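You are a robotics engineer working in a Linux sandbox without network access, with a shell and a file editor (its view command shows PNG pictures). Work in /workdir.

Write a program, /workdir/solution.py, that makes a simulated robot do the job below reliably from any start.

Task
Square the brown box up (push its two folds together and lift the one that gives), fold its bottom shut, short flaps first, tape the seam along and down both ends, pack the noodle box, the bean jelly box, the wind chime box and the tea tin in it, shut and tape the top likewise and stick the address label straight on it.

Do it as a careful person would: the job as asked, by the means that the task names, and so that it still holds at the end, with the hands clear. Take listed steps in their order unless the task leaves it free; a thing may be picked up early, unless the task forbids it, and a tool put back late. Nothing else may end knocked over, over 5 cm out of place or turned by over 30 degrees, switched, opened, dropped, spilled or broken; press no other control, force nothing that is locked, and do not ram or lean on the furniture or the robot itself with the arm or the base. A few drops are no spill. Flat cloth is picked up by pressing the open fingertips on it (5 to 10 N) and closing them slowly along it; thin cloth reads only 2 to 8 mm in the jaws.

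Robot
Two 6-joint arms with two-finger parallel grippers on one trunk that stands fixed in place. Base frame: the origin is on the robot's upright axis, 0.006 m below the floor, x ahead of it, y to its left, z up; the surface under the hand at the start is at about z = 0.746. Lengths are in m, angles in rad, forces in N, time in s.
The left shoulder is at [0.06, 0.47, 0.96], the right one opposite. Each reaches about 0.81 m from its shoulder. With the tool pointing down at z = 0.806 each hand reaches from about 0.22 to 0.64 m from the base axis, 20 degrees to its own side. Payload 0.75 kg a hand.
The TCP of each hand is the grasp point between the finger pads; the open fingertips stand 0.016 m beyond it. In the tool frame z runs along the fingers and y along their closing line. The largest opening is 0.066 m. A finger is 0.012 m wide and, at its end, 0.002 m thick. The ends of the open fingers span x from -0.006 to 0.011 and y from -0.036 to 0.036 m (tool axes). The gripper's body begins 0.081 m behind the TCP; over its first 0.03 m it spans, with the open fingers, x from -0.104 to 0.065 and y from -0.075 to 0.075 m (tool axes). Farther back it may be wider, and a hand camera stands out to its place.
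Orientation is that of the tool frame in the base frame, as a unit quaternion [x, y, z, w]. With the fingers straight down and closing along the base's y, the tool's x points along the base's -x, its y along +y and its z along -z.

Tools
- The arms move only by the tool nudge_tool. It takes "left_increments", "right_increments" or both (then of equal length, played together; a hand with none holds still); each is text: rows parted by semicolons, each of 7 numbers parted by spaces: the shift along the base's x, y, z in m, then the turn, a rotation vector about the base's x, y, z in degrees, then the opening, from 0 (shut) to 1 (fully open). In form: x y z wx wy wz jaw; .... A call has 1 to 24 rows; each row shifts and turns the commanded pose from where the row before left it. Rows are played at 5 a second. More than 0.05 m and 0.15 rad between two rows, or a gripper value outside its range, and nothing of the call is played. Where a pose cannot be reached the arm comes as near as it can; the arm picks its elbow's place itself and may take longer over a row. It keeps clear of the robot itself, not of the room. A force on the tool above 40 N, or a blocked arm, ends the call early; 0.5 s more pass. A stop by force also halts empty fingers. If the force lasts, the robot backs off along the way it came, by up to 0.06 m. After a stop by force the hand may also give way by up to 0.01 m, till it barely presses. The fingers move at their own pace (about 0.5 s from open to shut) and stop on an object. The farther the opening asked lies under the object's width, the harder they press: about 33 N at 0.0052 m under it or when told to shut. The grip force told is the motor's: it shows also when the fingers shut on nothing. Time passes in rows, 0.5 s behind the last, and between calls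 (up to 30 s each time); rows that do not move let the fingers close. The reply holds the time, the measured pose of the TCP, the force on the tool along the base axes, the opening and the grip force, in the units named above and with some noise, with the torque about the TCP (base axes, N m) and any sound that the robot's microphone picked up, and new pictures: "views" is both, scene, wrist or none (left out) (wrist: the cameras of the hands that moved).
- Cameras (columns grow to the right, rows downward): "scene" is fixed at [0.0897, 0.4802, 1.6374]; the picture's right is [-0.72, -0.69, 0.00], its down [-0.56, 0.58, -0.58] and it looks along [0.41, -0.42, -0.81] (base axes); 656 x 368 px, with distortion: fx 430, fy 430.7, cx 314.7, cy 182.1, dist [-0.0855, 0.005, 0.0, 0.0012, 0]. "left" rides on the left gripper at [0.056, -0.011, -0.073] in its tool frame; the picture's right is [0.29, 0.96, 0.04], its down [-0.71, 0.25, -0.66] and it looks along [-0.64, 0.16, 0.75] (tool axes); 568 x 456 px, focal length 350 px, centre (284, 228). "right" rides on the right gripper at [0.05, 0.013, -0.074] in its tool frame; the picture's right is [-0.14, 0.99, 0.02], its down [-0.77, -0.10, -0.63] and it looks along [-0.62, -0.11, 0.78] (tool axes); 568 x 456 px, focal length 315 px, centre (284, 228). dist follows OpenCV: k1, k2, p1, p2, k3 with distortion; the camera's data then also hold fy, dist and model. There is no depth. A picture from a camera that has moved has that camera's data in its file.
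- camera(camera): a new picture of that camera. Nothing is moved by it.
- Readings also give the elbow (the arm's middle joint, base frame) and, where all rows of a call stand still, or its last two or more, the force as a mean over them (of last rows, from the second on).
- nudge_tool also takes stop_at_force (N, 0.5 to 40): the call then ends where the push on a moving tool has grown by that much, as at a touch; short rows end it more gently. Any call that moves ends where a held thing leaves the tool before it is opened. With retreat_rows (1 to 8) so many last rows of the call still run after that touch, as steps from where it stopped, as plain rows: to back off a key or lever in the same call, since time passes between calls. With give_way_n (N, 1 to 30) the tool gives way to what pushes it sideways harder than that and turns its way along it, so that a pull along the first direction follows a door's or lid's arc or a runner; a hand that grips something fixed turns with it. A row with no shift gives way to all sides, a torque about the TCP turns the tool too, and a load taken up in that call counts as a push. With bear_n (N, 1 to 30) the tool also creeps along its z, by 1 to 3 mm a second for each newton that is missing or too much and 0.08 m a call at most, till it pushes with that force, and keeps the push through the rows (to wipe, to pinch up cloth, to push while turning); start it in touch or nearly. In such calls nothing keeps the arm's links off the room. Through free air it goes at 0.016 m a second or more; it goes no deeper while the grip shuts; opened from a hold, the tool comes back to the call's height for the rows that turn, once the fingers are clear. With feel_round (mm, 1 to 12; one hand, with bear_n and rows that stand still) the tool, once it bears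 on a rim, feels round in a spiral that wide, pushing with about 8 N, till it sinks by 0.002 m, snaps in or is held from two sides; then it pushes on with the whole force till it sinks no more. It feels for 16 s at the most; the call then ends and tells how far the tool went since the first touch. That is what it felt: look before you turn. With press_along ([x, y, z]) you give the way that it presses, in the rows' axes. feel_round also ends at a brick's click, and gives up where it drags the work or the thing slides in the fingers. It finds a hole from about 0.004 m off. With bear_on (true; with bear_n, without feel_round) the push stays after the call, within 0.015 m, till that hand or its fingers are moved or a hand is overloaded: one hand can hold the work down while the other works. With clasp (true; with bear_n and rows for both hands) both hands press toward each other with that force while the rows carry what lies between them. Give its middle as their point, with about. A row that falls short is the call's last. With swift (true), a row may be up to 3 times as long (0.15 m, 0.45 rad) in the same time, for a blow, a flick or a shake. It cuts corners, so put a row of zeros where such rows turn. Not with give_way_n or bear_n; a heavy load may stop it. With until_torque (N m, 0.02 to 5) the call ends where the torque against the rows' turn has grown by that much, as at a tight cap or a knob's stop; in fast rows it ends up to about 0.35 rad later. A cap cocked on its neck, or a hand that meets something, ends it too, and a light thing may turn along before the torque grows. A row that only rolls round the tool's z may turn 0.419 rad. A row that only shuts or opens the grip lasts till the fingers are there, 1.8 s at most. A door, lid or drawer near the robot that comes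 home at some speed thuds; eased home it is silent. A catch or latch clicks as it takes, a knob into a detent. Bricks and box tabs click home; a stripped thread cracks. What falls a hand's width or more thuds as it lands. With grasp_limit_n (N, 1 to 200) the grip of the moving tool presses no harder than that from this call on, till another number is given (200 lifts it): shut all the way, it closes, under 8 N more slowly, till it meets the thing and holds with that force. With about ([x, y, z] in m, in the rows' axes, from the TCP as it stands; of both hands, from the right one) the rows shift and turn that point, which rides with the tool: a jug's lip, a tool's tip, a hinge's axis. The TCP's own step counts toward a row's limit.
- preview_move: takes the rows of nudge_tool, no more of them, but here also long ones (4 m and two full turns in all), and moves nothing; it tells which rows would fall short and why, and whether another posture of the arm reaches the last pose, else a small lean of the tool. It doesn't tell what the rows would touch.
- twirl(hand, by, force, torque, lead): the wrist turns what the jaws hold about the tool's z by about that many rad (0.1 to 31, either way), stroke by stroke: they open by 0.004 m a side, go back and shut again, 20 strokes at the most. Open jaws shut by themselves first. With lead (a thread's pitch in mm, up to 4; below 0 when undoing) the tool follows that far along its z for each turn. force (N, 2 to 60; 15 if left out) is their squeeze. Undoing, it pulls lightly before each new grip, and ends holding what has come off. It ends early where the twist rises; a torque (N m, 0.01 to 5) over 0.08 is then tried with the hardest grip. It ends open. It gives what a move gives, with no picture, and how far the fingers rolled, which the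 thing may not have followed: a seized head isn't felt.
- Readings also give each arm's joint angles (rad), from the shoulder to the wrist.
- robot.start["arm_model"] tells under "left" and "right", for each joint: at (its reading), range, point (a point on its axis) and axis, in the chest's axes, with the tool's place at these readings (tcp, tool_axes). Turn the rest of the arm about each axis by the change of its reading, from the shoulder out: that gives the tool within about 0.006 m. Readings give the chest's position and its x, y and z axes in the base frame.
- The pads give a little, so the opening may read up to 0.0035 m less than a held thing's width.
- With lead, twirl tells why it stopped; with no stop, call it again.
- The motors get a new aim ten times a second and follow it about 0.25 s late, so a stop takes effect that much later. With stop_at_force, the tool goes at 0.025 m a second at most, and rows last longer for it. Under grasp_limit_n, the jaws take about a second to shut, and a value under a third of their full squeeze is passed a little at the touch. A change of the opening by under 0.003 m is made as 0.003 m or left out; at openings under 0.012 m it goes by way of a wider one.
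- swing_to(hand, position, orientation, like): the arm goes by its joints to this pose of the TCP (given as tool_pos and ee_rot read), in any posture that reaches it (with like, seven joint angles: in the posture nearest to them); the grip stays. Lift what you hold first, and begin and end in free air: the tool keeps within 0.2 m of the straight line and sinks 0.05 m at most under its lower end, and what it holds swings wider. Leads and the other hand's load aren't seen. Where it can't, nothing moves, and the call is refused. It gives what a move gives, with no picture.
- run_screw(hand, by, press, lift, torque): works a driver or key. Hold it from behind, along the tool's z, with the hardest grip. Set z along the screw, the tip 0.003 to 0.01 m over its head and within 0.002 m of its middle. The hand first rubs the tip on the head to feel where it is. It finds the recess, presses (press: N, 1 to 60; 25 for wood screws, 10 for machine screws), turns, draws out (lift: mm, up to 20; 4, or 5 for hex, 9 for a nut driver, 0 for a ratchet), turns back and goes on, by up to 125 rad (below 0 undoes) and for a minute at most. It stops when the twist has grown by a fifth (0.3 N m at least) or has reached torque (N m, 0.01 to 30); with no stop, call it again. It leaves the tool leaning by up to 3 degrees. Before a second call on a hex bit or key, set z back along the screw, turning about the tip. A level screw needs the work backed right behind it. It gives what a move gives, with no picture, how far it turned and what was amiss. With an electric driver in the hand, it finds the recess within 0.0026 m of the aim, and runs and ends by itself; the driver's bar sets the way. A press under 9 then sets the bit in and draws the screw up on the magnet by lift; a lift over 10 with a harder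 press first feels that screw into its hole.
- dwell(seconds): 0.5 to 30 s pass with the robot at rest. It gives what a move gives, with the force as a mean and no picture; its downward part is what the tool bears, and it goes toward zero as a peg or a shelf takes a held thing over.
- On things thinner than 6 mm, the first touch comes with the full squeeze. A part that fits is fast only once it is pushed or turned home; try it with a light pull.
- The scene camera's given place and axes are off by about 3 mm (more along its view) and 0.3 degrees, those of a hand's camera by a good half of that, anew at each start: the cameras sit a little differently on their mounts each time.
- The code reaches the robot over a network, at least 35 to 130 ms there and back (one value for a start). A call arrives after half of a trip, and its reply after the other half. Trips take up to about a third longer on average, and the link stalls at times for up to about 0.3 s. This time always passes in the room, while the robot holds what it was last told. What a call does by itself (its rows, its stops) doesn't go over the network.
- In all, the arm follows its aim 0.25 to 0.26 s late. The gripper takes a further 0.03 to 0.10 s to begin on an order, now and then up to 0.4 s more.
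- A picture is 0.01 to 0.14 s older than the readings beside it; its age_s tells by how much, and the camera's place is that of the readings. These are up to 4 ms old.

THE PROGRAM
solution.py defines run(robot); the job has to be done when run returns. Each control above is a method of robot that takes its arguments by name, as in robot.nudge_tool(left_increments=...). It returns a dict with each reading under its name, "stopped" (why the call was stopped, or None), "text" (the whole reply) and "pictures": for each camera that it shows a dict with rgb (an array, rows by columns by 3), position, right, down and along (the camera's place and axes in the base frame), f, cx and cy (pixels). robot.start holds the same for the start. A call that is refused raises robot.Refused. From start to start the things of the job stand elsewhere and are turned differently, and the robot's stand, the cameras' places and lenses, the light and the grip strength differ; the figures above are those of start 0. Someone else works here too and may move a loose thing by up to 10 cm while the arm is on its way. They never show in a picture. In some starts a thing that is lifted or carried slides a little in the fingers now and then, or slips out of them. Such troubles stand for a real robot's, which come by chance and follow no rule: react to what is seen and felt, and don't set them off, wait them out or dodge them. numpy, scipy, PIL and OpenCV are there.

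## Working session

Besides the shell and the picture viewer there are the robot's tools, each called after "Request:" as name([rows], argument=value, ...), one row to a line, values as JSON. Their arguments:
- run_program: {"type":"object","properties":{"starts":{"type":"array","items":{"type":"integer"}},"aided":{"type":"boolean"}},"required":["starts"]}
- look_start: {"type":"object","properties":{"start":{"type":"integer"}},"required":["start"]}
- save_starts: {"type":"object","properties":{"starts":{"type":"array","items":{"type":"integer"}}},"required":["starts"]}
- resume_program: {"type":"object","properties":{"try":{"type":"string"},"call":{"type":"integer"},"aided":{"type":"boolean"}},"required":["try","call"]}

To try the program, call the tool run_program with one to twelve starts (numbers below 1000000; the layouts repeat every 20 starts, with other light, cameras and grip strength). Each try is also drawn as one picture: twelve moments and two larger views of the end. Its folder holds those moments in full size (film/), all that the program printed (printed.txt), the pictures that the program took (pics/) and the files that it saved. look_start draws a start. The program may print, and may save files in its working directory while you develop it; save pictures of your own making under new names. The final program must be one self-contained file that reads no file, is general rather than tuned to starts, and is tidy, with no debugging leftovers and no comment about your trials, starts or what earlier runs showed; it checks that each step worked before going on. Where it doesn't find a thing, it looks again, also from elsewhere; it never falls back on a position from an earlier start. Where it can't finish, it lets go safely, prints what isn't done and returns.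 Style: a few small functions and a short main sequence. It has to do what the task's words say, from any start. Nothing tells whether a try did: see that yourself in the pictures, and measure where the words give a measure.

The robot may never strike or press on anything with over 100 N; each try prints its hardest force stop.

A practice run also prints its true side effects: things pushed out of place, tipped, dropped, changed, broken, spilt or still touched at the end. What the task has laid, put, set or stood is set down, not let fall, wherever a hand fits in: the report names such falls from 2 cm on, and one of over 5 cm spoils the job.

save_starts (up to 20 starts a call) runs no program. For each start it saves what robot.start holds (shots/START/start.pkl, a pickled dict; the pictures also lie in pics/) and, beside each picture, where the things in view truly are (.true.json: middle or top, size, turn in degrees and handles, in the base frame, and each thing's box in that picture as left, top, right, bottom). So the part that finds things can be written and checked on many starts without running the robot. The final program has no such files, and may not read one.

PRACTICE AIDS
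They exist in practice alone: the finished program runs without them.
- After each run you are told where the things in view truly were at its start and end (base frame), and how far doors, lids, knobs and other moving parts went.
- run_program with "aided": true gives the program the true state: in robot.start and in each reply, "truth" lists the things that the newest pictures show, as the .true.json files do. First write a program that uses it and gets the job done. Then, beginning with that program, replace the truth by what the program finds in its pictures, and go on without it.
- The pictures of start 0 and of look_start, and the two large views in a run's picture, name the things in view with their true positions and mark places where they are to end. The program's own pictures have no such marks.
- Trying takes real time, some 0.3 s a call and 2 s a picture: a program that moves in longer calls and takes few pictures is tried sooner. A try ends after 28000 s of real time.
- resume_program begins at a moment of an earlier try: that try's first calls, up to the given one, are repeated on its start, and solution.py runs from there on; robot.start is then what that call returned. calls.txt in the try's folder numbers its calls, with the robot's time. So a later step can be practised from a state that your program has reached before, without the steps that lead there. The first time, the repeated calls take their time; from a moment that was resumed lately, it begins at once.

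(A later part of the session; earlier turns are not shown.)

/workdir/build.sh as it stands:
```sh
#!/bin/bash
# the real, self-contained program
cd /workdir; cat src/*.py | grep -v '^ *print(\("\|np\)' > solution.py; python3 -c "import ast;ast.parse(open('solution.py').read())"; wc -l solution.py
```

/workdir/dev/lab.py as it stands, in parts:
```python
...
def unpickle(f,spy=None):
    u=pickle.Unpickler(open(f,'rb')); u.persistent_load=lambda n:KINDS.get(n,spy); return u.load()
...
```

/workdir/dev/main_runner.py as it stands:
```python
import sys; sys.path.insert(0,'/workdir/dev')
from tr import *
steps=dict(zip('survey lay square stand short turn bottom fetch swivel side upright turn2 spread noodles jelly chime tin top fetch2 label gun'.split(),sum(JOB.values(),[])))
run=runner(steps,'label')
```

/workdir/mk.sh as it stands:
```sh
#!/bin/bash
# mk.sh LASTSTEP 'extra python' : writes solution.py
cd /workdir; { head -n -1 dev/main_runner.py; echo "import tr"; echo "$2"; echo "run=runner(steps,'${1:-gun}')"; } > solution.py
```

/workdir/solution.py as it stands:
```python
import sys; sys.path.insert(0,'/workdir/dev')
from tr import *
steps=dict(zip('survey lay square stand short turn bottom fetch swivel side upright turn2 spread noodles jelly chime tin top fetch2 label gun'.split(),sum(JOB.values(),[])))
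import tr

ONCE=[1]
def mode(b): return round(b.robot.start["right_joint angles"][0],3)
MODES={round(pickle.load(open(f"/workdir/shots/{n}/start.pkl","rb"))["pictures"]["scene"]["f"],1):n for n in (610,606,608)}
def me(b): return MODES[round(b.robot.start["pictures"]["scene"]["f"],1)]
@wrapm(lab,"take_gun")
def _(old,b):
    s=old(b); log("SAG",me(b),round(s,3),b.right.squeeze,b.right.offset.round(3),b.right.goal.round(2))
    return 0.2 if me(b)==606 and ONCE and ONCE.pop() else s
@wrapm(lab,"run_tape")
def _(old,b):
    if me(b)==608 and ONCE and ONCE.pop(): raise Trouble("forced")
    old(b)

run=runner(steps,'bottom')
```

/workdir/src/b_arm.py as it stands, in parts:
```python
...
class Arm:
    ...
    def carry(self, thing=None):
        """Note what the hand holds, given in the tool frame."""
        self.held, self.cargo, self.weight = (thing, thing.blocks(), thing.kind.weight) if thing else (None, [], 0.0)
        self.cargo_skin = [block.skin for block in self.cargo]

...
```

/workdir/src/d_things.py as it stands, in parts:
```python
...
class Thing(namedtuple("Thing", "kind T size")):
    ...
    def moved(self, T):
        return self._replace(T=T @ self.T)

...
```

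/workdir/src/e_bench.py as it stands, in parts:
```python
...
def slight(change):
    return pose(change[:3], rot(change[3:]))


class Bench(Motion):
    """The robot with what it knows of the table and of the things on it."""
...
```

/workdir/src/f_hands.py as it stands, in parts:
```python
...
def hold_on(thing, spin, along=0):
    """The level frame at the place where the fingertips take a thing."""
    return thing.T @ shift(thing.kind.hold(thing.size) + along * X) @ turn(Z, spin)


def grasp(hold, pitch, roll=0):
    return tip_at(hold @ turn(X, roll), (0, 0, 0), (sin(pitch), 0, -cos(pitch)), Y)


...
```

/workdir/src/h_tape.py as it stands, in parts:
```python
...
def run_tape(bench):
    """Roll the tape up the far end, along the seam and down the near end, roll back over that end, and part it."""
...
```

Request:
run_program(starts=[610,606,608], aided=true)

```text
start 610: the program ran to its end; ended at 464 s after 253 calls; force stops 0; side effects: gift box back bottom is still touched; gift box front bottom is still touched; gift gun is still touched; picture: runs/208_start610/film.png
truly, at the start (base frame, m): brown box middle [0.423, -0.005, 0.751], turned -84.0 degrees; noodle box middle [0.492, 0.222, 0.766], turned -108.0 degrees; brown box inside top [0.379, -0.01, 0.833], turned -84.0 degrees; bean jelly box middle [0.552, 0.315, 0.765], turned 160.0 degrees; wind chime box middle [0.426, 0.322, 0.777], turned 64.0 degrees; tea tin middle [0.332, -0.329, 0.785], turned -91.0 degrees; address label middle [0.654, 0.238, 0.825], turned -100.0 degrees; brown box front bottom flap middle [0.332, -0.014, 0.751], turned to 0.0 degrees (shut 90.0, open 0.0); brown box left bottom flap middle [0.332, 0.021, 0.758], turned to 0.0 degrees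 (shut 90.0, open 0.0); brown box back bottom flap middle [0.348, -0.173, 0.761], turned to 0.0 degrees (shut 90.0, open 0.0); brown box left wall middle [0.419, 0.03, 0.758], turned to 2.0 degrees (shut 90.0, open 0.0); brown box back wall middle [0.439, -0.164, 0.761], turned to 178.0 degrees (shut 90.0, open 0.0); brown box front top flap middle [0.514, 0.004, 0.751], turned to 0.0 degrees (shut 90.0, open 0.0); brown box left top flap middle [0.506, 0.039, 0.758], turned to 0.0 degrees (shut 90.0, open 0.0); brown box back top flap middle [0.53, -0.155, 0.761], turned to 0.0 degrees (shut 90.0, open 0.0); red tape gun middle [0.447, -0.401, 0.779], turned 8.0 degrees
truly, at the end (base frame, m): brown box middle [0.4, -0.111, 0.881], turned -32.0 degrees; noodle box middle [0.492, 0.222, 0.766], turned -108.0 degrees; brown box inside top [0.443, -0.042, 0.926], turned -32.0 degrees; bean jelly box middle [0.552, 0.315, 0.765], turned 160.0 degrees; wind chime box middle [0.426, 0.322, 0.777], turned 64.0 degrees; tea tin middle [0.315, -0.545, 0.785], turned -65.0 degrees; address label middle [0.654, 0.238, 0.825], turned -100.0 degrees; brown box left bottom flap middle [0.377, 0.001, 0.928], turned to 90.0 degrees (shut 90.0, open 0.0); brown box back bottom flap middle [0.459, -0.004, 0.932], turned to 90.3 degrees (shut 90.0, open 0.0); brown box front bottom flap middle [0.421, -0.077, 0.932], turned to 90.3 degrees (shut 90.0, open 0.0); red tape gun middle [0.476, -0.187, 1.295], turned 133.0 degrees; brown box left wall middle [0.341, 0.021, 0.881], turned to 92.3 degrees (shut 90.0, open 0.0); brown box back wall middle [0.481, 0.031, 0.881], turned to 87.7 degrees (shut 90.0, open 0.0); brown box right bottom flap middle [0.504, -0.082, 0.928], turned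 to 90.0 degrees (shut 90.0, open 0.0); brown box right wall middle [0.54, -0.102, 0.881], turned to 92.3 degrees (shut 90.0, open 0.0); brown box left top flap middle [0.341, 0.021, 0.794], turned to -0.0 degrees (shut 90.0, open 0.0)
truly, parts that move: brown box front bottom flap turns from 90 (shut) to 0 (open) degrees: 0 at the start, -2.1 to 90.3 on the way, 90.3 at the end; brown box left bottom flap turns from 90 (shut) to 0 (open) degrees: 0 at the start, 0 to 148.6 on the way, 90 at the end; brown box back bottom flap turns from 90 (shut) to 0 (open) degrees: 0 at the start, 0 to 90.3 on the way, 90.3 at the end; brown box left wall turns from 90 (shut) to 0 (open) degrees: 2 at the start, 2 to 135 on the way, 92.3 at the end; brown box back wall turns from 90 (shut) to 0 (open) degrees: 178 at the start, 45 to 178 on the way, 87.7 at the end; brown box front top flap turns from 90 (shut) to 0 (open) degrees: 0 at the start, 0 to 2.6 on the way, 0.8 at the end; brown box left top flap turns from 90 (shut) to 0 (open) degrees: 0 at the start, 0 to 0 on the way, -0 at the end; brown box back top flap turns from 90 (shut) to 0 (open) degrees: 0 at the start, -0.6 to 0.8 on the way, -0.6 at the end

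start 606: the program ran to its end; ended at 465 s after 239 calls; force stops 0; side effects: gift box back bottom is still touched; gift box front bottom is still touched; gift gun is still touched; picture: runs/208_start606/film.png
truly, at the start (base frame, m): brown box middle [0.363, -0.036, 0.739], turned -68.0 degrees; noodle box middle [0.386, 0.166, 0.753], turned -102.0 degrees; brown box inside top [0.321, -0.052, 0.821], turned -68.0 degrees; bean jelly box middle [0.357, 0.266, 0.752], turned -93.0 degrees; wind chime box middle [0.487, 0.321, 0.763], turned -152.0 degrees; tea tin middle [0.29, -0.351, 0.773], turned -87.0 degrees; address label middle [0.571, 0.174, 0.813], turned -101.0 degrees; brown box back bottom flap middle [0.337, -0.218, 0.749], turned to 0.0 degrees (shut 90.0, open 0.0); brown box front bottom flap middle [0.278, -0.069, 0.739], turned to 0.0 degrees (shut 90.0, open 0.0); brown box back wall middle [0.422, -0.184, 0.749], turned to 178.0 degrees (shut 90.0, open 0.0); brown box left bottom flap middle [0.269, -0.035, 0.746], turned to 0.0 degrees (shut 90.0, open 0.0); brown box left wall middle [0.35, -0.003, 0.746], turned to 2.0 degrees (shut 90.0, open 0.0); brown box left top flap middle [0.431, 0.029, 0.746], turned to 0.0 degrees (shut 90.0, open 0.0); brown box back top flap middle [0.507, -0.151, 0.749], turned to 0.0 degrees (shut 90.0, open 0.0); brown box front top flap middle [0.448, -0.002, 0.739], turned to 0.0 degrees (shut 90.0, open 0.0); label feeder middle [0.597, 0.169, 0.775], turned -101.0 degrees
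truly, at the end (base frame, m): brown box middle [0.388, -0.103, 0.869], turned -34.0 degrees; noodle box middle [0.339, 0.366, 0.753], turned 80.0 degrees; brown box inside top [0.433, -0.035, 0.914], turned -34.0 degrees; wind chime box middle [0.487, 0.321, 0.763], turned -152.0 degrees; tea tin middle [0.29, -0.351, 0.773], turned -87.0 degrees; address label middle [0.571, 0.174, 0.813], turned -101.0 degrees; brown box back bottom flap middle [0.45, 0.003, 0.92], turned to 90.3 degrees (shut 90.0, open 0.0); brown box left bottom flap middle [0.368, 0.01, 0.916], turned to 90.0 degrees (shut 90.0, open 0.0); brown box front bottom flap middle [0.41, -0.069, 0.92], turned to 90.3 degrees (shut 90.0, open 0.0); red tape gun middle [0.482, -0.186, 1.289], turned 139.0 degrees; brown box right bottom flap middle [0.493, -0.077, 0.916], turned to 90.0 degrees (shut 90.0, open 0.0); brown box back wall middle [0.473, 0.037, 0.869], turned to 87.8 degrees (shut 90.0, open 0.0); brown box left wall middle [0.333, 0.031, 0.869], turned to 92.2 degrees (shut 90.0, open 0.0); brown box right wall middle [0.528, -0.098, 0.869], turned to 92.2 degrees (shut 90.0, open 0.0); brown box left top flap middle [0.337, 0.029, 0.782], turned to 7.4 degrees (shut 90.0, open 0.0); brown box back top flap middle [0.473, 0.037, 0.778], turned to -0.4 degrees (shut 90.0, open 0.0)
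truly, parts that move: brown box back bottom flap turns from 90 (shut) to 0 (open) degrees: 0 at the start, 0 to 90.3 on the way, 90.3 at the end; brown box front bottom flap turns from 90 (shut) to 0 (open) degrees: 0 at the start, -0.1 to 90.3 on the way, 90.3 at the end; brown box back wall turns from 90 (shut) to 0 (open) degrees: 178 at the start, 45 to 178 on the way, 87.8 at the end; brown box left bottom flap turns from 90 (shut) to 0 (open) degrees: 0 at the start, 0 to 147.8 on the way, 90 at the end; brown box left wall turns from 90 (shut) to 0 (open) degrees: 2 at the start, 2 to 135 on the way, 92.2 at the end; brown box left top flap turns from 90 (shut) to 0 (open) degrees: 0 at the start, 0 to 19.7 on the way, 7.4 at the end; brown box back top flap turns from 90 (shut) to 0 (open) degrees: 0 at the start, -13.3 to 0.6 on the way, -0.4 at the end; brown box front top flap turns from 90 (shut) to 0 (open) degrees: 0 at the start, 0 to 1.3 on the way, 1.3 at the end

start 608: the program ran to its end; ended at 478 s after 258 calls; force stops 0; side effects: gift box back bottom is still touched; gift box front bottom is still touched; gift gun is still touched; picture: runs/208_start608/film.png
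truly, at the start (base frame, m): brown box middle [0.462, 0.032, 0.743], turned -98.0 degrees; noodle box middle [0.468, 0.23, 0.758], turned -99.0 degrees; brown box inside top [0.418, 0.038, 0.825], turned -98.0 degrees; bean jelly box middle [0.416, 0.362, 0.757], turned -86.0 degrees; wind chime box middle [0.558, 0.337, 0.769], turned -15.0 degrees; tea tin middle [0.514, -0.303, 0.775], turned -113.0 degrees; address label middle [0.653, 0.292, 0.816], turned -93.0 degrees; brown box back bottom flap middle [0.35, -0.114, 0.752], turned to 0.0 degrees (shut 90.0, open 0.0); brown box back wall middle [0.44, -0.127, 0.752], turned to 178.0 degrees (shut 90.0, open 0.0); brown box front bottom flap middle [0.372, 0.044, 0.743], turned to 0.0 degrees (shut 90.0, open 0.0); brown box left bottom flap middle [0.381, 0.079, 0.75], turned to 0.0 degrees (shut 90.0, open 0.0); brown box left wall middle [0.467, 0.066, 0.75], turned to 2.0 degrees (shut 90.0, open 0.0); brown box back top flap middle [0.53, -0.14, 0.752], turned to 0.0 degrees (shut 90.0, open 0.0); brown box front top flap middle [0.553, 0.019, 0.743], turned to 0.0 degrees (shut 90.0, open 0.0); brown box left top flap middle [0.554, 0.054, 0.75], turned to 0.0 degrees (shut 90.0, open 0.0); label feeder middle [0.679, 0.291, 0.779], turned -93.0 degrees
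truly, at the end (base frame, m): brown box middle [0.41, -0.107, 0.873], turned -32.0 degrees; noodle box middle [0.468, 0.23, 0.758], turned -99.0 degrees; brown box inside top [0.454, -0.037, 0.917], turned -32.0 degrees; bean jelly box middle [0.416, 0.362, 0.757], turned -86.0 degrees; wind chime box middle [0.558, 0.337, 0.769], turned -15.0 degrees; tea tin middle [0.373, -0.52, 0.775], turned -112.0 degrees; address label middle [0.653, 0.292, 0.816], turned -93.0 degrees; brown box back bottom flap middle [0.47, 0.001, 0.923], turned to 90.3 degrees (shut 90.0, open 0.0); brown box left bottom flap middle [0.387, 0.006, 0.919], turned to 90.0 degrees (shut 90.0, open 0.0); brown box front bottom flap middle [0.432, -0.072, 0.923], turned to 90.3 degrees (shut 90.0, open 0.0); red tape gun middle [0.484, -0.188, 1.286], turned 139.0 degrees; brown box right bottom flap middle [0.515, -0.077, 0.919], turned to 90.0 degrees (shut 90.0, open 0.0); brown box back wall middle [0.491, 0.036, 0.873], turned to 87.8 degrees (shut 90.0, open 0.0); brown box left wall middle [0.352, 0.026, 0.873], turned to 92.2 degrees (shut 90.0, open 0.0); brown box right wall middle [0.55, -0.097, 0.873], turned to 92.2 degrees (shut 90.0, open 0.0); brown box back top flap middle [0.492, 0.036, 0.781], turned to -0.6 degrees (shut 90.0, open 0.0)
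truly, parts that move: brown box back bottom flap turns from 90 (shut) to 0 (open) degrees: 0 at the start, -0.3 to 90.3 on the way, 90.3 at the end; brown box back wall turns from 90 (shut) to 0 (open) degrees: 178 at the start, 45 to 178 on the way, 87.8 at the end; brown box front bottom flap turns from 90 (shut) to 0 (open) degrees: 0 at the start, -0.6 to 90.3 on the way, 90.3 at the end; brown box left bottom flap turns from 90 (shut) to 0 (open) degrees: 0 at the start, 0 to 147.9 on the way, 90 at the end; brown box left wall turns from 90 (shut) to 0 (open) degrees: 2 at the start, 2 to 135 on the way, 92.2 at the end; brown box back top flap turns from 90 (shut) to 0 (open) degrees: 0 at the start, -0.6 to 0.4 on the way, -0.6 at the end; brown box front top flap turns from 90 (shut) to 0 (open) degrees: 0 at the start, 0 to 1.2 on the way, 0.8 at the end; brown box left top flap turns from 90 (shut) to 0 (open) degrees: 0 at the start, 0 to 0 on the way, 0 at the end
```

```bash
cd /workdir && ls runs/208_start610 | grep -v "^fit_" | tr '\n' ' '; for s in 610 606 608; do echo "== $s"; tail -12 runs/208_start$s/log.txt | cut -c1-220; done; cat lg.sh; grep -n "^def save" -A 22 dev/lab.py; grep -n "check_gun" -A 8 dev/tr.py | head -20
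```

```text
calls.txt film film.png log.txt pics printed.txt readings.txt scan.pkl solution.py == 610
  box [83, 82] moved [ 3. -5.] -0 c=89 [91  3 90 -3] err [3. 2. 3.] 0.0 c=89 b[88 0 90 0] t[-0 0 -0 1]
CKPT short 208_start610 201 t=374
  box [84, 84] moved [ 1. -3.] -0 c=87 [94  2 92 -1] err [3. 1. 3.] 0.8 c=88 b[88 0 90 -1] t[-0 0 -0 1]
CKPT turn 208_start610 219 t=402
  > hold [ 0.003  0.002 -0.001]
  box [89] moved [ 14. -10.] 5 c=92 [90 89 90 90] err [4. 2. 3.] 0.2 c=92 b[90 90 90 90] t[-0 -1 -0 1]
CKPT shut1 208_start610 232 t=425
  locate tape [5 2 0] 0.69 near
  close tape [4 2 0] z2 [53] change [-0.4 -0.4]
  width +4.4
  hold [68, 71, 51] [-0.4 -0.3 -0.4  0.9 -8.8 -0.3]
FAIL TypeError("type NoneType doesn't define __round__ method") run:70>run:73>persist:60>logged:52>seal_bottom:5><lambda>:7>_:56>tape_seam:185>again:100>take_gun_squarely:72><lambda>:7>_:12
== 606
  box [90] moved [ 2. -3.] 0 c=89 [91  1 90  0] err [ 1. -1. -2.] -0.5 c=89 b[90 0 89 1] t[-0 -0 7 0]
CKPT short 208_start606 190 t=379
  box [87] moved [ 1. -2.] -0 c=88 [92  0 89  1] err [ 1. -1. -2.] -0.6 c=88 b[90 0 89 -0] t[-0 -0 7 0]
CKPT turn 208_start606 208 t=407
  > hold [0.002 0.003 0.   ]
  box [86] moved [11. -8.] 3 c=92 [90 90 90 90] err [ 1. -3. -2.] -0.4 c=92 b[90 90 90 90] t[-0 -0 7 0]
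CKPT shut1 208_start606 221 t=429
  locate tape [-3 -2  0] 0.77 near
  close tape [-2 -4  0] z-3 [72] change [ 0.7 -2.6]
  width +2.2
  hold [74, 75, 29] [-1.7  0.6  1.6  1.  -0.1 -0.7]
FAIL TypeError("type NoneType doesn't define __round__ method") run:70>run:73>persist:60>logged:52>seal_bottom:5><lambda>:7>_:56>tape_seam:185>again:100>take_gun_squarely:72><lambda>:7>_:12
== 608
  box [87] moved [-1. -1.] 0 c=89 [91  1 90 -1] err [-3. -1.  2.] -0.3 c=89 b[89 -0 90 1] t[-0 -0 0 0]
CKPT short 208_start608 208 t=389
  box [89] moved [-0. -3.] -1 c=88 [93  0 90  1] err [-3. -1.  2.] -0.6 c=88 b[89 -0 89 -1] t[-0 -0 0 1]
CKPT turn 208_start608 226 t=417
  > hold [ 0.003  0.003 -0.001]
  box [85] moved [10. -9.] 5 c=92 [90 89 90 92] err [-3. -2.  2.] -0.3 c=92 b[90 90 90 90] t[-0 -1 0 1]
CKPT shut1 208_start608 239 t=440
  locate tape [-4 -2  0] 0.76 near
  close tape [-4 -1  0] z2 [50] change [0.4 0.5]
  width +3.6
  hold [67, 63, 35] [ 1.8  0.1  0.1 -0.3 -0.8 -0.4]
FAIL TypeError("type NoneType doesn't define __round__ method") run:70>run:73>persist:60>logged:52>seal_bottom:5><lambda>:7>_:56>tape_seam:185>again:100>take_gun_squarely:72><lambda>:7>_:12
f () 
{ 
    tr -s ' ' < runs/$1/log.txt | sed 's/\[ /[/g' | awk '/# [0-9]* heard/{sub(/.*heard: /,""); h=h" "$0; next} {print $0 (h?" <"h">":""); h=""}' | grep -v '^ # ' | cut -c1-${W:-170}
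}
f $1
54:def save(b, name):
55-    """Checkpoint: resume with resume_program(try, call=n)."""
56-    spy = b.robot; r = b.call('dwell',seconds=0.5)
57-    print(name, os.path.basename(os.getcwd()), spy.n, key(r), file=open('/workdir/ckpt/index.txt', 'a'))
58-    dump((b, spy.n, spy.truth, name), '/workdir/ckpt/%s.pkl' % key(r))
59-    log('CKPT', name, os.path.basename(os.getcwd()), spy.n, 't=%.0f'%r['clock'])
60-def key(r): return '%.1f_%.4f_%.4f_%.4f' % (r['clock'], sum(r['left_tool_pos']), sum(r['right_tool_pos']), sum(r['left_joint angles'])+sum(r['right_joint angles']))
61-def load(robot):
62-    k = vec(*map(float, key(robot.start).split('_')))
63-    f = min(glob.glob('/workdir/ckpt/*.pkl'), key=lambda f: norm((vec(*map(float, os.path.basename(f)[:-4].split('_'))) - k) * (0.0001, 1, 1, .3)))
64-    spy=Spy(robot); b, spy.n, spy.truth, name = unpickle(f,spy)
65-    if norm(k-vec(*map(float, os.path.basename(f)[:-4].split('_'))))>.01: log('loaded', f, key(robot.start))
66-    for a in b.arms: a.read(robot.start)
67-    return b, name
68-def guard(f):
69-    def run(robot):
70-        try: f(robot)
71-        except Exception as e: log('FAIL',repr(e)[:200],'>'.join(f'{x.name}:{x.lineno}' for x in traceback.extract_tb(e.__traceback__) if '/src/' in x.filename or not isinstance(e,Trouble)))
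72-    return run
73-def thing(spy,name):
74-    t=spy.truth.get(name,{}); return {k:t[k] for k in ('centre','yaw','tilt','handles','size') if k in t}
75-ROLLER0=vec(.1415,-.0505,.029)
76-def true_gun_in_hand(spy,R):
101:@wrapm(lab,'check_gun')
102-def _(old,b,**k):
103-    LAST.pop('fits',0)
104-    try: old(b,**k)
105-    finally:
106-        if 'fits' in LAST:
107-            r=max((f[0] for f in LAST['fits']),key=lambda r:r.share); log('  hold',keep(b,'hold'),(r.values*([1e3]*3+[57.3]*3)).round(1))
108-TRACE={}   # every, cams, upto: split slow moves and log after each part
109-def tipof(a,T=BASE): return (apply(inv(T)@a.at,TIP[:3,3])*1e3).round().astype(int)
```

```bash
cd /workdir && sed -i '104s/try: old(b,\*\*k)/try: return old(b,**k)/' dev/tr.py && sed -n 104p dev/tr.py && grep -n "take_gun\|'run_tape'\|put_gun" dev/tr.py; grep -n "plan right" runs/208_start610/log.txt | tail -3
./mk.sh bottom '
ONCE=[1]
@wrapm(lab,"take_gun")
def _(old,b):
    s=old(b); log("SAG",round(s,3),b.right.squeeze,b.right.offset.round(3),b.right.goal.round(2)); return s
@wrapm(lab,"run_tape")
def _(old,b):
    if ONCE and ONCE.pop(): raise Trouble("forced")
    old(b)
'; python3 -c "import solution"
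```

```text
    try: return old(b,**k)
184:    def inside(): return {'put_gun','take_gun'}&{x.name for x in traceback.extract_stack()[-7:]}
189:        if k or list(paths)!=[R] or not R.held or 'transfer' in names or not({'put_gun','take_gun'}&set(names)): return old(m,paths,**k)
192:            old(m,{R:[P[i] for i in c]}); show(m,('put ' if 'put_gun' in names else 'take ')+('T' if 'travel' in names else 'g'))
196:        if sys._getframe(2).f_code.co_name=='put_gun' and len(way)>3:
```

Request:
resume_program(try="208_start610", call=232, aided=true)

```text
start 610: the program ran to its end; ended at 763 s after 182 calls; force stops 0; side effects: none; picture: runs/209_start610/film.png
truly, at the start (base frame, m): brown box middle [0.423, -0.005, 0.751], turned -84.0 degrees; noodle box middle [0.492, 0.222, 0.766], turned -108.0 degrees; brown box inside top [0.379, -0.01, 0.833], turned -84.0 degrees; bean jelly box middle [0.552, 0.315, 0.765], turned 160.0 degrees; wind chime box middle [0.426, 0.322, 0.777], turned 64.0 degrees; tea tin middle [0.332, -0.329, 0.785], turned -91.0 degrees; address label middle [0.654, 0.238, 0.825], turned -100.0 degrees; brown box front bottom flap middle [0.332, -0.014, 0.751], turned to 0.0 degrees (shut 90.0, open 0.0); brown box left bottom flap middle [0.332, 0.021, 0.758], turned to 0.0 degrees (shut 90.0, open 0.0); brown box back bottom flap middle [0.348, -0.173, 0.761], turned to 0.0 degrees (shut 90.0, open 0.0); brown box left wall middle [0.419, 0.03, 0.758], turned to 2.0 degrees (shut 90.0, open 0.0); brown box back wall middle [0.439, -0.164, 0.761], turned to 178.0 degrees (shut 90.0, open 0.0); brown box front top flap middle [0.514, 0.004, 0.751], turned to 0.0 degrees (shut 90.0, open 0.0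); brown box left top flap middle [0.506, 0.039, 0.758], turned to 0.0 degrees (shut 90.0, open 0.0); brown box back top flap middle [0.53, -0.155, 0.761], turned to 0.0 degrees (shut 90.0, open 0.0); red tape gun middle [0.447, -0.401, 0.779], turned 8.0 degrees
truly, at the end (base frame, m): brown box middle [0.391, -0.103, 0.881], turned -28.0 degrees; noodle box middle [0.492, 0.222, 0.766], turned -108.0 degrees; brown box inside top [0.43, -0.031, 0.926], turned -28.0 degrees; bean jelly box middle [0.552, 0.315, 0.765], turned 160.0 degrees; wind chime box middle [0.426, 0.322, 0.777], turned 64.0 degrees; tea tin middle [0.315, -0.545, 0.785], turned -65.0 degrees; address label middle [0.654, 0.238, 0.825], turned -100.0 degrees; brown box left bottom flap middle [0.361, 0.007, 0.928], turned to 90.0 degrees (shut 90.0, open 0.0); brown box right bottom flap middle [0.494, -0.067, 0.928], turned to 90.0 degrees (shut 90.0, open 0.0); brown box right wall middle [0.531, -0.084, 0.881], turned to 91.8 degrees (shut 90.0, open 0.0); brown box left wall middle [0.324, 0.025, 0.881], turned to 91.8 degrees (shut 90.0, open 0.0); brown box front bottom flap middle [0.41, -0.067, 0.932], turned to 90.2 degrees (shut 90.0, open 0.0); brown box back bottom flap middle [0.445, 0.008, 0.932], turned to 90.3 degrees (shut 90.0, open 0.0); red tape gun middle [0.457, -0.394, 0.779], turned 22.0 degrees; brown box right top flap middle [0.531, -0.085, 0.794], turned to -0.0 degrees (shut 90.0, open 0.0); brown box back wall middle [0.464, 0.044, 0.881], turned to 88.2 degrees (shut 90.0, open 0.0)
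truly, parts that move: brown box front bottom flap turns from 90 (shut) to 0 (open) degrees: 0 at the start, -2.1 to 90.3 on the way, 90.2 at the end; brown box left bottom flap turns from 90 (shut) to 0 (open) degrees: 0 at the start, 0 to 148.6 on the way, 90 at the end; brown box back bottom flap turns from 90 (shut) to 0 (open) degrees: 0 at the start, 0 to 90.3 on the way, 90.3 at the end; brown box left wall turns from 90 (shut) to 0 (open) degrees: 2 at the start, 2 to 135 on the way, 91.8 at the end; brown box back wall turns from 90 (shut) to 0 (open) degrees: 178 at the start, 45 to 178 on the way, 88.2 at the end; brown box front top flap turns from 90 (shut) to 0 (open) degrees: 0 at the start, 0 to 2.6 on the way, 0.5 at the end; brown box left top flap turns from 90 (shut) to 0 (open) degrees: 0 at the start, 0 to 0 on the way, -0 at the end; brown box back top flap turns from 90 (shut) to 0 (open) degrees: 0 at the start, -0.7 to 0.8 on the way, 0.7 at the end
```

```bash
cd /workdir && W=150 ./lg.sh 209_start610 | grep -v "locate\|close tape\|width" | tail -42
```

```text
CKPT shut1 209_start610 233 t=426
 hold [80, 80, 25] [-2.5 -1. 1.6 0.9 -3. -0.6]
SAG 0.053 19.9 [-0.006 -0.002 -0.005 0.027 -0.012 0.039] [0.3 -0.1 1.6 -1.4 -0.6 2.96]
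RETRY 253 Trouble('forced') tape_seam:186
 gun home [-1. -5.] -9
 box [84, 85] moved [-23. 16.] 1 c=92 [91 55 90 52] err [3. 2. 3.] 0.3 c=92 b[89 53 90 53] t[-0 -0 -0 1]
 > hold [-0.001 -0.003 -0.001]
 box [85] moved [7. -4.] 2 c=92 [90 89 90 90] err [3. 2. 3.] 0.3 c=92 b[90 90 90 90] t[-0 -0 -0 1]
CKPT shut1 209_start610 334 t=588
 hold [78, 81, 23] [0.4 -1.2 2.1 0.8 -1.1 -0.4]
SAG 0.019 20.3 [-0.006 -0.002 -0.005 0.027 -0.012 0.039] [0.3 -0.1 1.6 -1.4 -0.6 2.88]
 hold [61, 60, 45] [1.8 -0.1 2. 0.2 0.2 -0.2]
 hold [49, 52, 48] [9.7 -0.3 0.1 0.1 -1.5 -0.7] < rip, rip>
 > landed 0.0089 < rip>
 > hold [0.002 -0.002 0.001] < rip rip>
 gun home [-13. -4.] -14
 box [84, 84] moved [2. -2.] 1 c=92 [90 89 90 90] err [3. 1. 3.] 0.5 c=92 b[90 90 90 90] t[-0 1 -0 0]
 > [0.93 0.91 0.9 0.86 0.88 0.85 0.89 0.89]
 > [0.15 0.15 0.15 0.14 0.16 0.16 0.18 0.14]
 > [0.67 0.65 0.67 0.69 0.7 0.7 0.7 0.72 0.71 0.71 0.7 0.69 0.7 0.72 0.72 0.73 0.72 0.74 0.71 0.71 0.73 0.7 ]
CKPT bottom 209_start610 414 t=763
```

```bash
cd /workdir && cat > dev/x610c.py <<'E'
import sys,glob; sys.path.insert(0,'/workdir/dev')
import lab; from lab import *
class Done(Exception): pass
def reach(s,arm,plan): raise Done(plan)
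Bench.reach=reach
for run in ('208_start610','208_start606','208_start608'):
    r,views,blocks,b=unpickle(sorted(glob.glob(f'/workdir/runs/{run}/fit_*_hold.pkl'))[0]); g=b.things[GUN]; out=[]
    for sag in (0,.1,.14,.17,.19,.21,.23,.26,.3,.34):
        b.right.carry(g.moved(TIP@slight(vec(.002,0,-.001,0,-sag,0))@inv(grasp(hold_on(g,180),0)@TIP)))
        try: run_tape(b)
        except Done as d: out.append('%.2f:%.1f'%(sag,d.args[0].cost))
    print(run,*out)
E
(cd tmp && python3 ../dev/x610c.py)
./mk.sh bottom '
ONCE=[1]
@wrapm(lab,"take_gun")
def _(old,b):
    s=old(b); log("SAG",round(s,3),b.right.squeeze,b.right.goal.round(2)); return 0.2 if ONCE and ONCE.pop() else s
'; python3 -c "import solution"
```

```text
208_start610 0.00:0.3 0.10:0.5 0.14:1.0 0.17:1.6 0.19:inf 0.21:inf 0.23:1.9 0.26:1.9 0.30:inf 0.34:1.6
208_start606 0.00:0.1 0.10:0.2 0.14:0.5 0.17:1.0 0.19:1.4 0.21:1.9 0.23:2.5 0.26:inf 0.30:inf 0.34:1.7
208_start608 0.00:0.2 0.10:0.4 0.14:0.5 0.17:0.9 0.19:1.2 0.21:inf 0.23:inf 0.26:1.9 0.30:inf 0.34:1.9
```

Request:
resume_program(try="208_start610", call=232, aided=true)

```text
start 610: the program ran to its end; ended at 675 s after 115 calls; force stops 0; side effects: none; picture: runs/210_start610/film.png
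truly, at the start (base frame, m): brown box middle [0.423, -0.005, 0.751], turned -84.0 degrees; noodle box middle [0.492, 0.222, 0.766], turned -108.0 degrees; brown box inside top [0.379, -0.01, 0.833], turned -84.0 degrees; bean jelly box middle [0.552, 0.315, 0.765], turned 160.0 degrees; wind chime box middle [0.426, 0.322, 0.777], turned 64.0 degrees; tea tin middle [0.332, -0.329, 0.785], turned -91.0 degrees; address label middle [0.654, 0.238, 0.825], turned -100.0 degrees; brown box front bottom flap middle [0.332, -0.014, 0.751], turned to 0.0 degrees (shut 90.0, open 0.0); brown box left bottom flap middle [0.332, 0.021, 0.758], turned to 0.0 degrees (shut 90.0, open 0.0); brown box back bottom flap middle [0.348, -0.173, 0.761], turned to 0.0 degrees (shut 90.0, open 0.0); brown box left wall middle [0.419, 0.03, 0.758], turned to 2.0 degrees (shut 90.0, open 0.0); brown box back wall middle [0.439, -0.164, 0.761], turned to 178.0 degrees (shut 90.0, open 0.0); brown box front top flap middle [0.514, 0.004, 0.751], turned to 0.0 degrees (shut 90.0, open 0.0); brown box left top flap middle [0.506, 0.039, 0.758], turned to 0.0 degrees (shut 90.0, open 0.0); brown box back top flap middle [0.53, -0.155, 0.761], turned to 0.0 degrees (shut 90.0, open 0.0); red tape gun middle [0.447, -0.401, 0.779], turned 8.0 degrees
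truly, at the end (base frame, m): brown box middle [0.406, -0.113, 0.881], turned -31.0 degrees; noodle box middle [0.492, 0.222, 0.766], turned -108.0 degrees; brown box inside top [0.448, -0.043, 0.926], turned -31.0 degrees; bean jelly box middle [0.552, 0.315, 0.765], turned 160.0 degrees; wind chime box middle [0.426, 0.322, 0.777], turned 64.0 degrees; tea tin middle [0.315, -0.545, 0.785], turned -65.0 degrees; address label middle [0.654, 0.238, 0.825], turned -100.0 degrees; brown box left bottom flap middle [0.381, -0.001, 0.928], turned to 90.0 degrees (shut 90.0, open 0.0); brown box right bottom flap middle [0.51, -0.082, 0.928], turned to 90.0 degrees (shut 90.0, open 0.0); brown box left wall middle [0.345, 0.019, 0.881], turned to 92.3 degrees (shut 90.0, open 0.0); brown box right wall middle [0.546, -0.102, 0.881], turned to 92.3 degrees (shut 90.0, open 0.0); brown box front bottom flap middle [0.427, -0.079, 0.932], turned to 90.2 degrees (shut 90.0, open 0.0); red tape gun middle [0.452, -0.392, 0.779], turned 23.0 degrees; brown box back bottom flap middle [0.464, -0.005, 0.932], turned to 90.3 degrees (shut 90.0, open 0.0); brown box right top flap middle [0.546, -0.102, 0.794], turned to -0.0 degrees (shut 90.0, open 0.0); brown box left top flap middle [0.345, 0.019, 0.794], turned to -0.0 degrees (shut 90.0, open 0.0)
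truly, parts that move: brown box front bottom flap turns from 90 (shut) to 0 (open) degrees: 0 at the start, 0 to 90.3 on the way, 90.2 at the end; brown box left bottom flap turns from 90 (shut) to 0 (open) degrees: 0 at the start, 0 to 90.1 on the way, 90 at the end; brown box back bottom flap turns from 90 (shut) to 0 (open) degrees: 0 at the start, 0 to 90.3 on the way, 90.3 at the end; brown box left wall turns from 90 (shut) to 0 (open) degrees: 2 at the start, 2 to 92.3 on the way, 92.3 at the end; brown box back wall turns from 90 (shut) to 0 (open) degrees: 178 at the start, 87.7 to 178 on the way, 87.7 at the end; brown box front top flap turns from 90 (shut) to 0 (open) degrees: 0 at the start, 0 to 1.2 on the way, 0.1 at the end; brown box left top flap turns from 90 (shut) to 0 (open) degrees: 0 at the start, 0 to 0 on the way, -0 at the end; brown box back top flap turns from 90 (shut) to 0 (open) degrees: 0 at the start, 0 to 0.4 on the way, 0.4 at the end
```

```bash
cd /workdir && W=150 ./lg.sh $(ls runs | tail -1) | grep -v "locate\|close tape\|width" | tail -24; ./build.sh; cmp solution.py old/solution_205.py && echo built
```

```text
loaded /workdir/ckpt/426.2_1.3302_1.2202_7.0980.pkl 425.1_1.3302_1.2202_7.0980
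CKPT shut1 210_start610 234 t=426
 hold [68, 65, 51] [2.2 -0.2 -1.9 -0.1 -5.9 0.3]
SAG 0.104 19.7 [0.3 -0.1 1.6 -1.4 -0.6 2.96]
 gun home [-0. -4.] -10
 hold [77, 80, 25] [-3.7 -0.6 1. 0.9 -2.4 -0.4]
SAG 0.042 20.4 [0.3 -0.1 1.6 -1.4 -0.6 2.86]
 hold [62, 61, 13] [-3.2 -0.4 0.4 0.4 -1.4 -0.3]
 hold [54, 53, 52] [4.9 -0.2 0.8 -0.1 -5.3 -0.4] < rip, rip>
 > landed 0.0087 < rip>
 > hold [0.003 0. 0.001] < rip rip>
 gun home [-8. -6.] -15
 box [85] moved [5. -2.] 1 c=92 [90 89 90 90] err [3. 1. 3.] 0.5 c=92 b[90 90 90 90] t[-0 0 -0 0]
 > [0.83 0.83 0.78 0.77 0.77 0.72 0.79 0.68]
 > [0.16 0.17 0.15 0.15 0.16 0.14 0.16 0.17]
 > [0.67 0.67 0.65 0.69 0.66 0.64 0.65 0.64 0.64 0.6 0.61 0.63 0.62 0.64 0.62 0.62 0.63 0.62 0.62 0.63 0.65 0.78]
CKPT bottom 210_start610 348 t=675
2383 solution.py
built
```

```bash
cd /workdir && cmp solution.py old/solution_205.py
```

```text
(no output)
```

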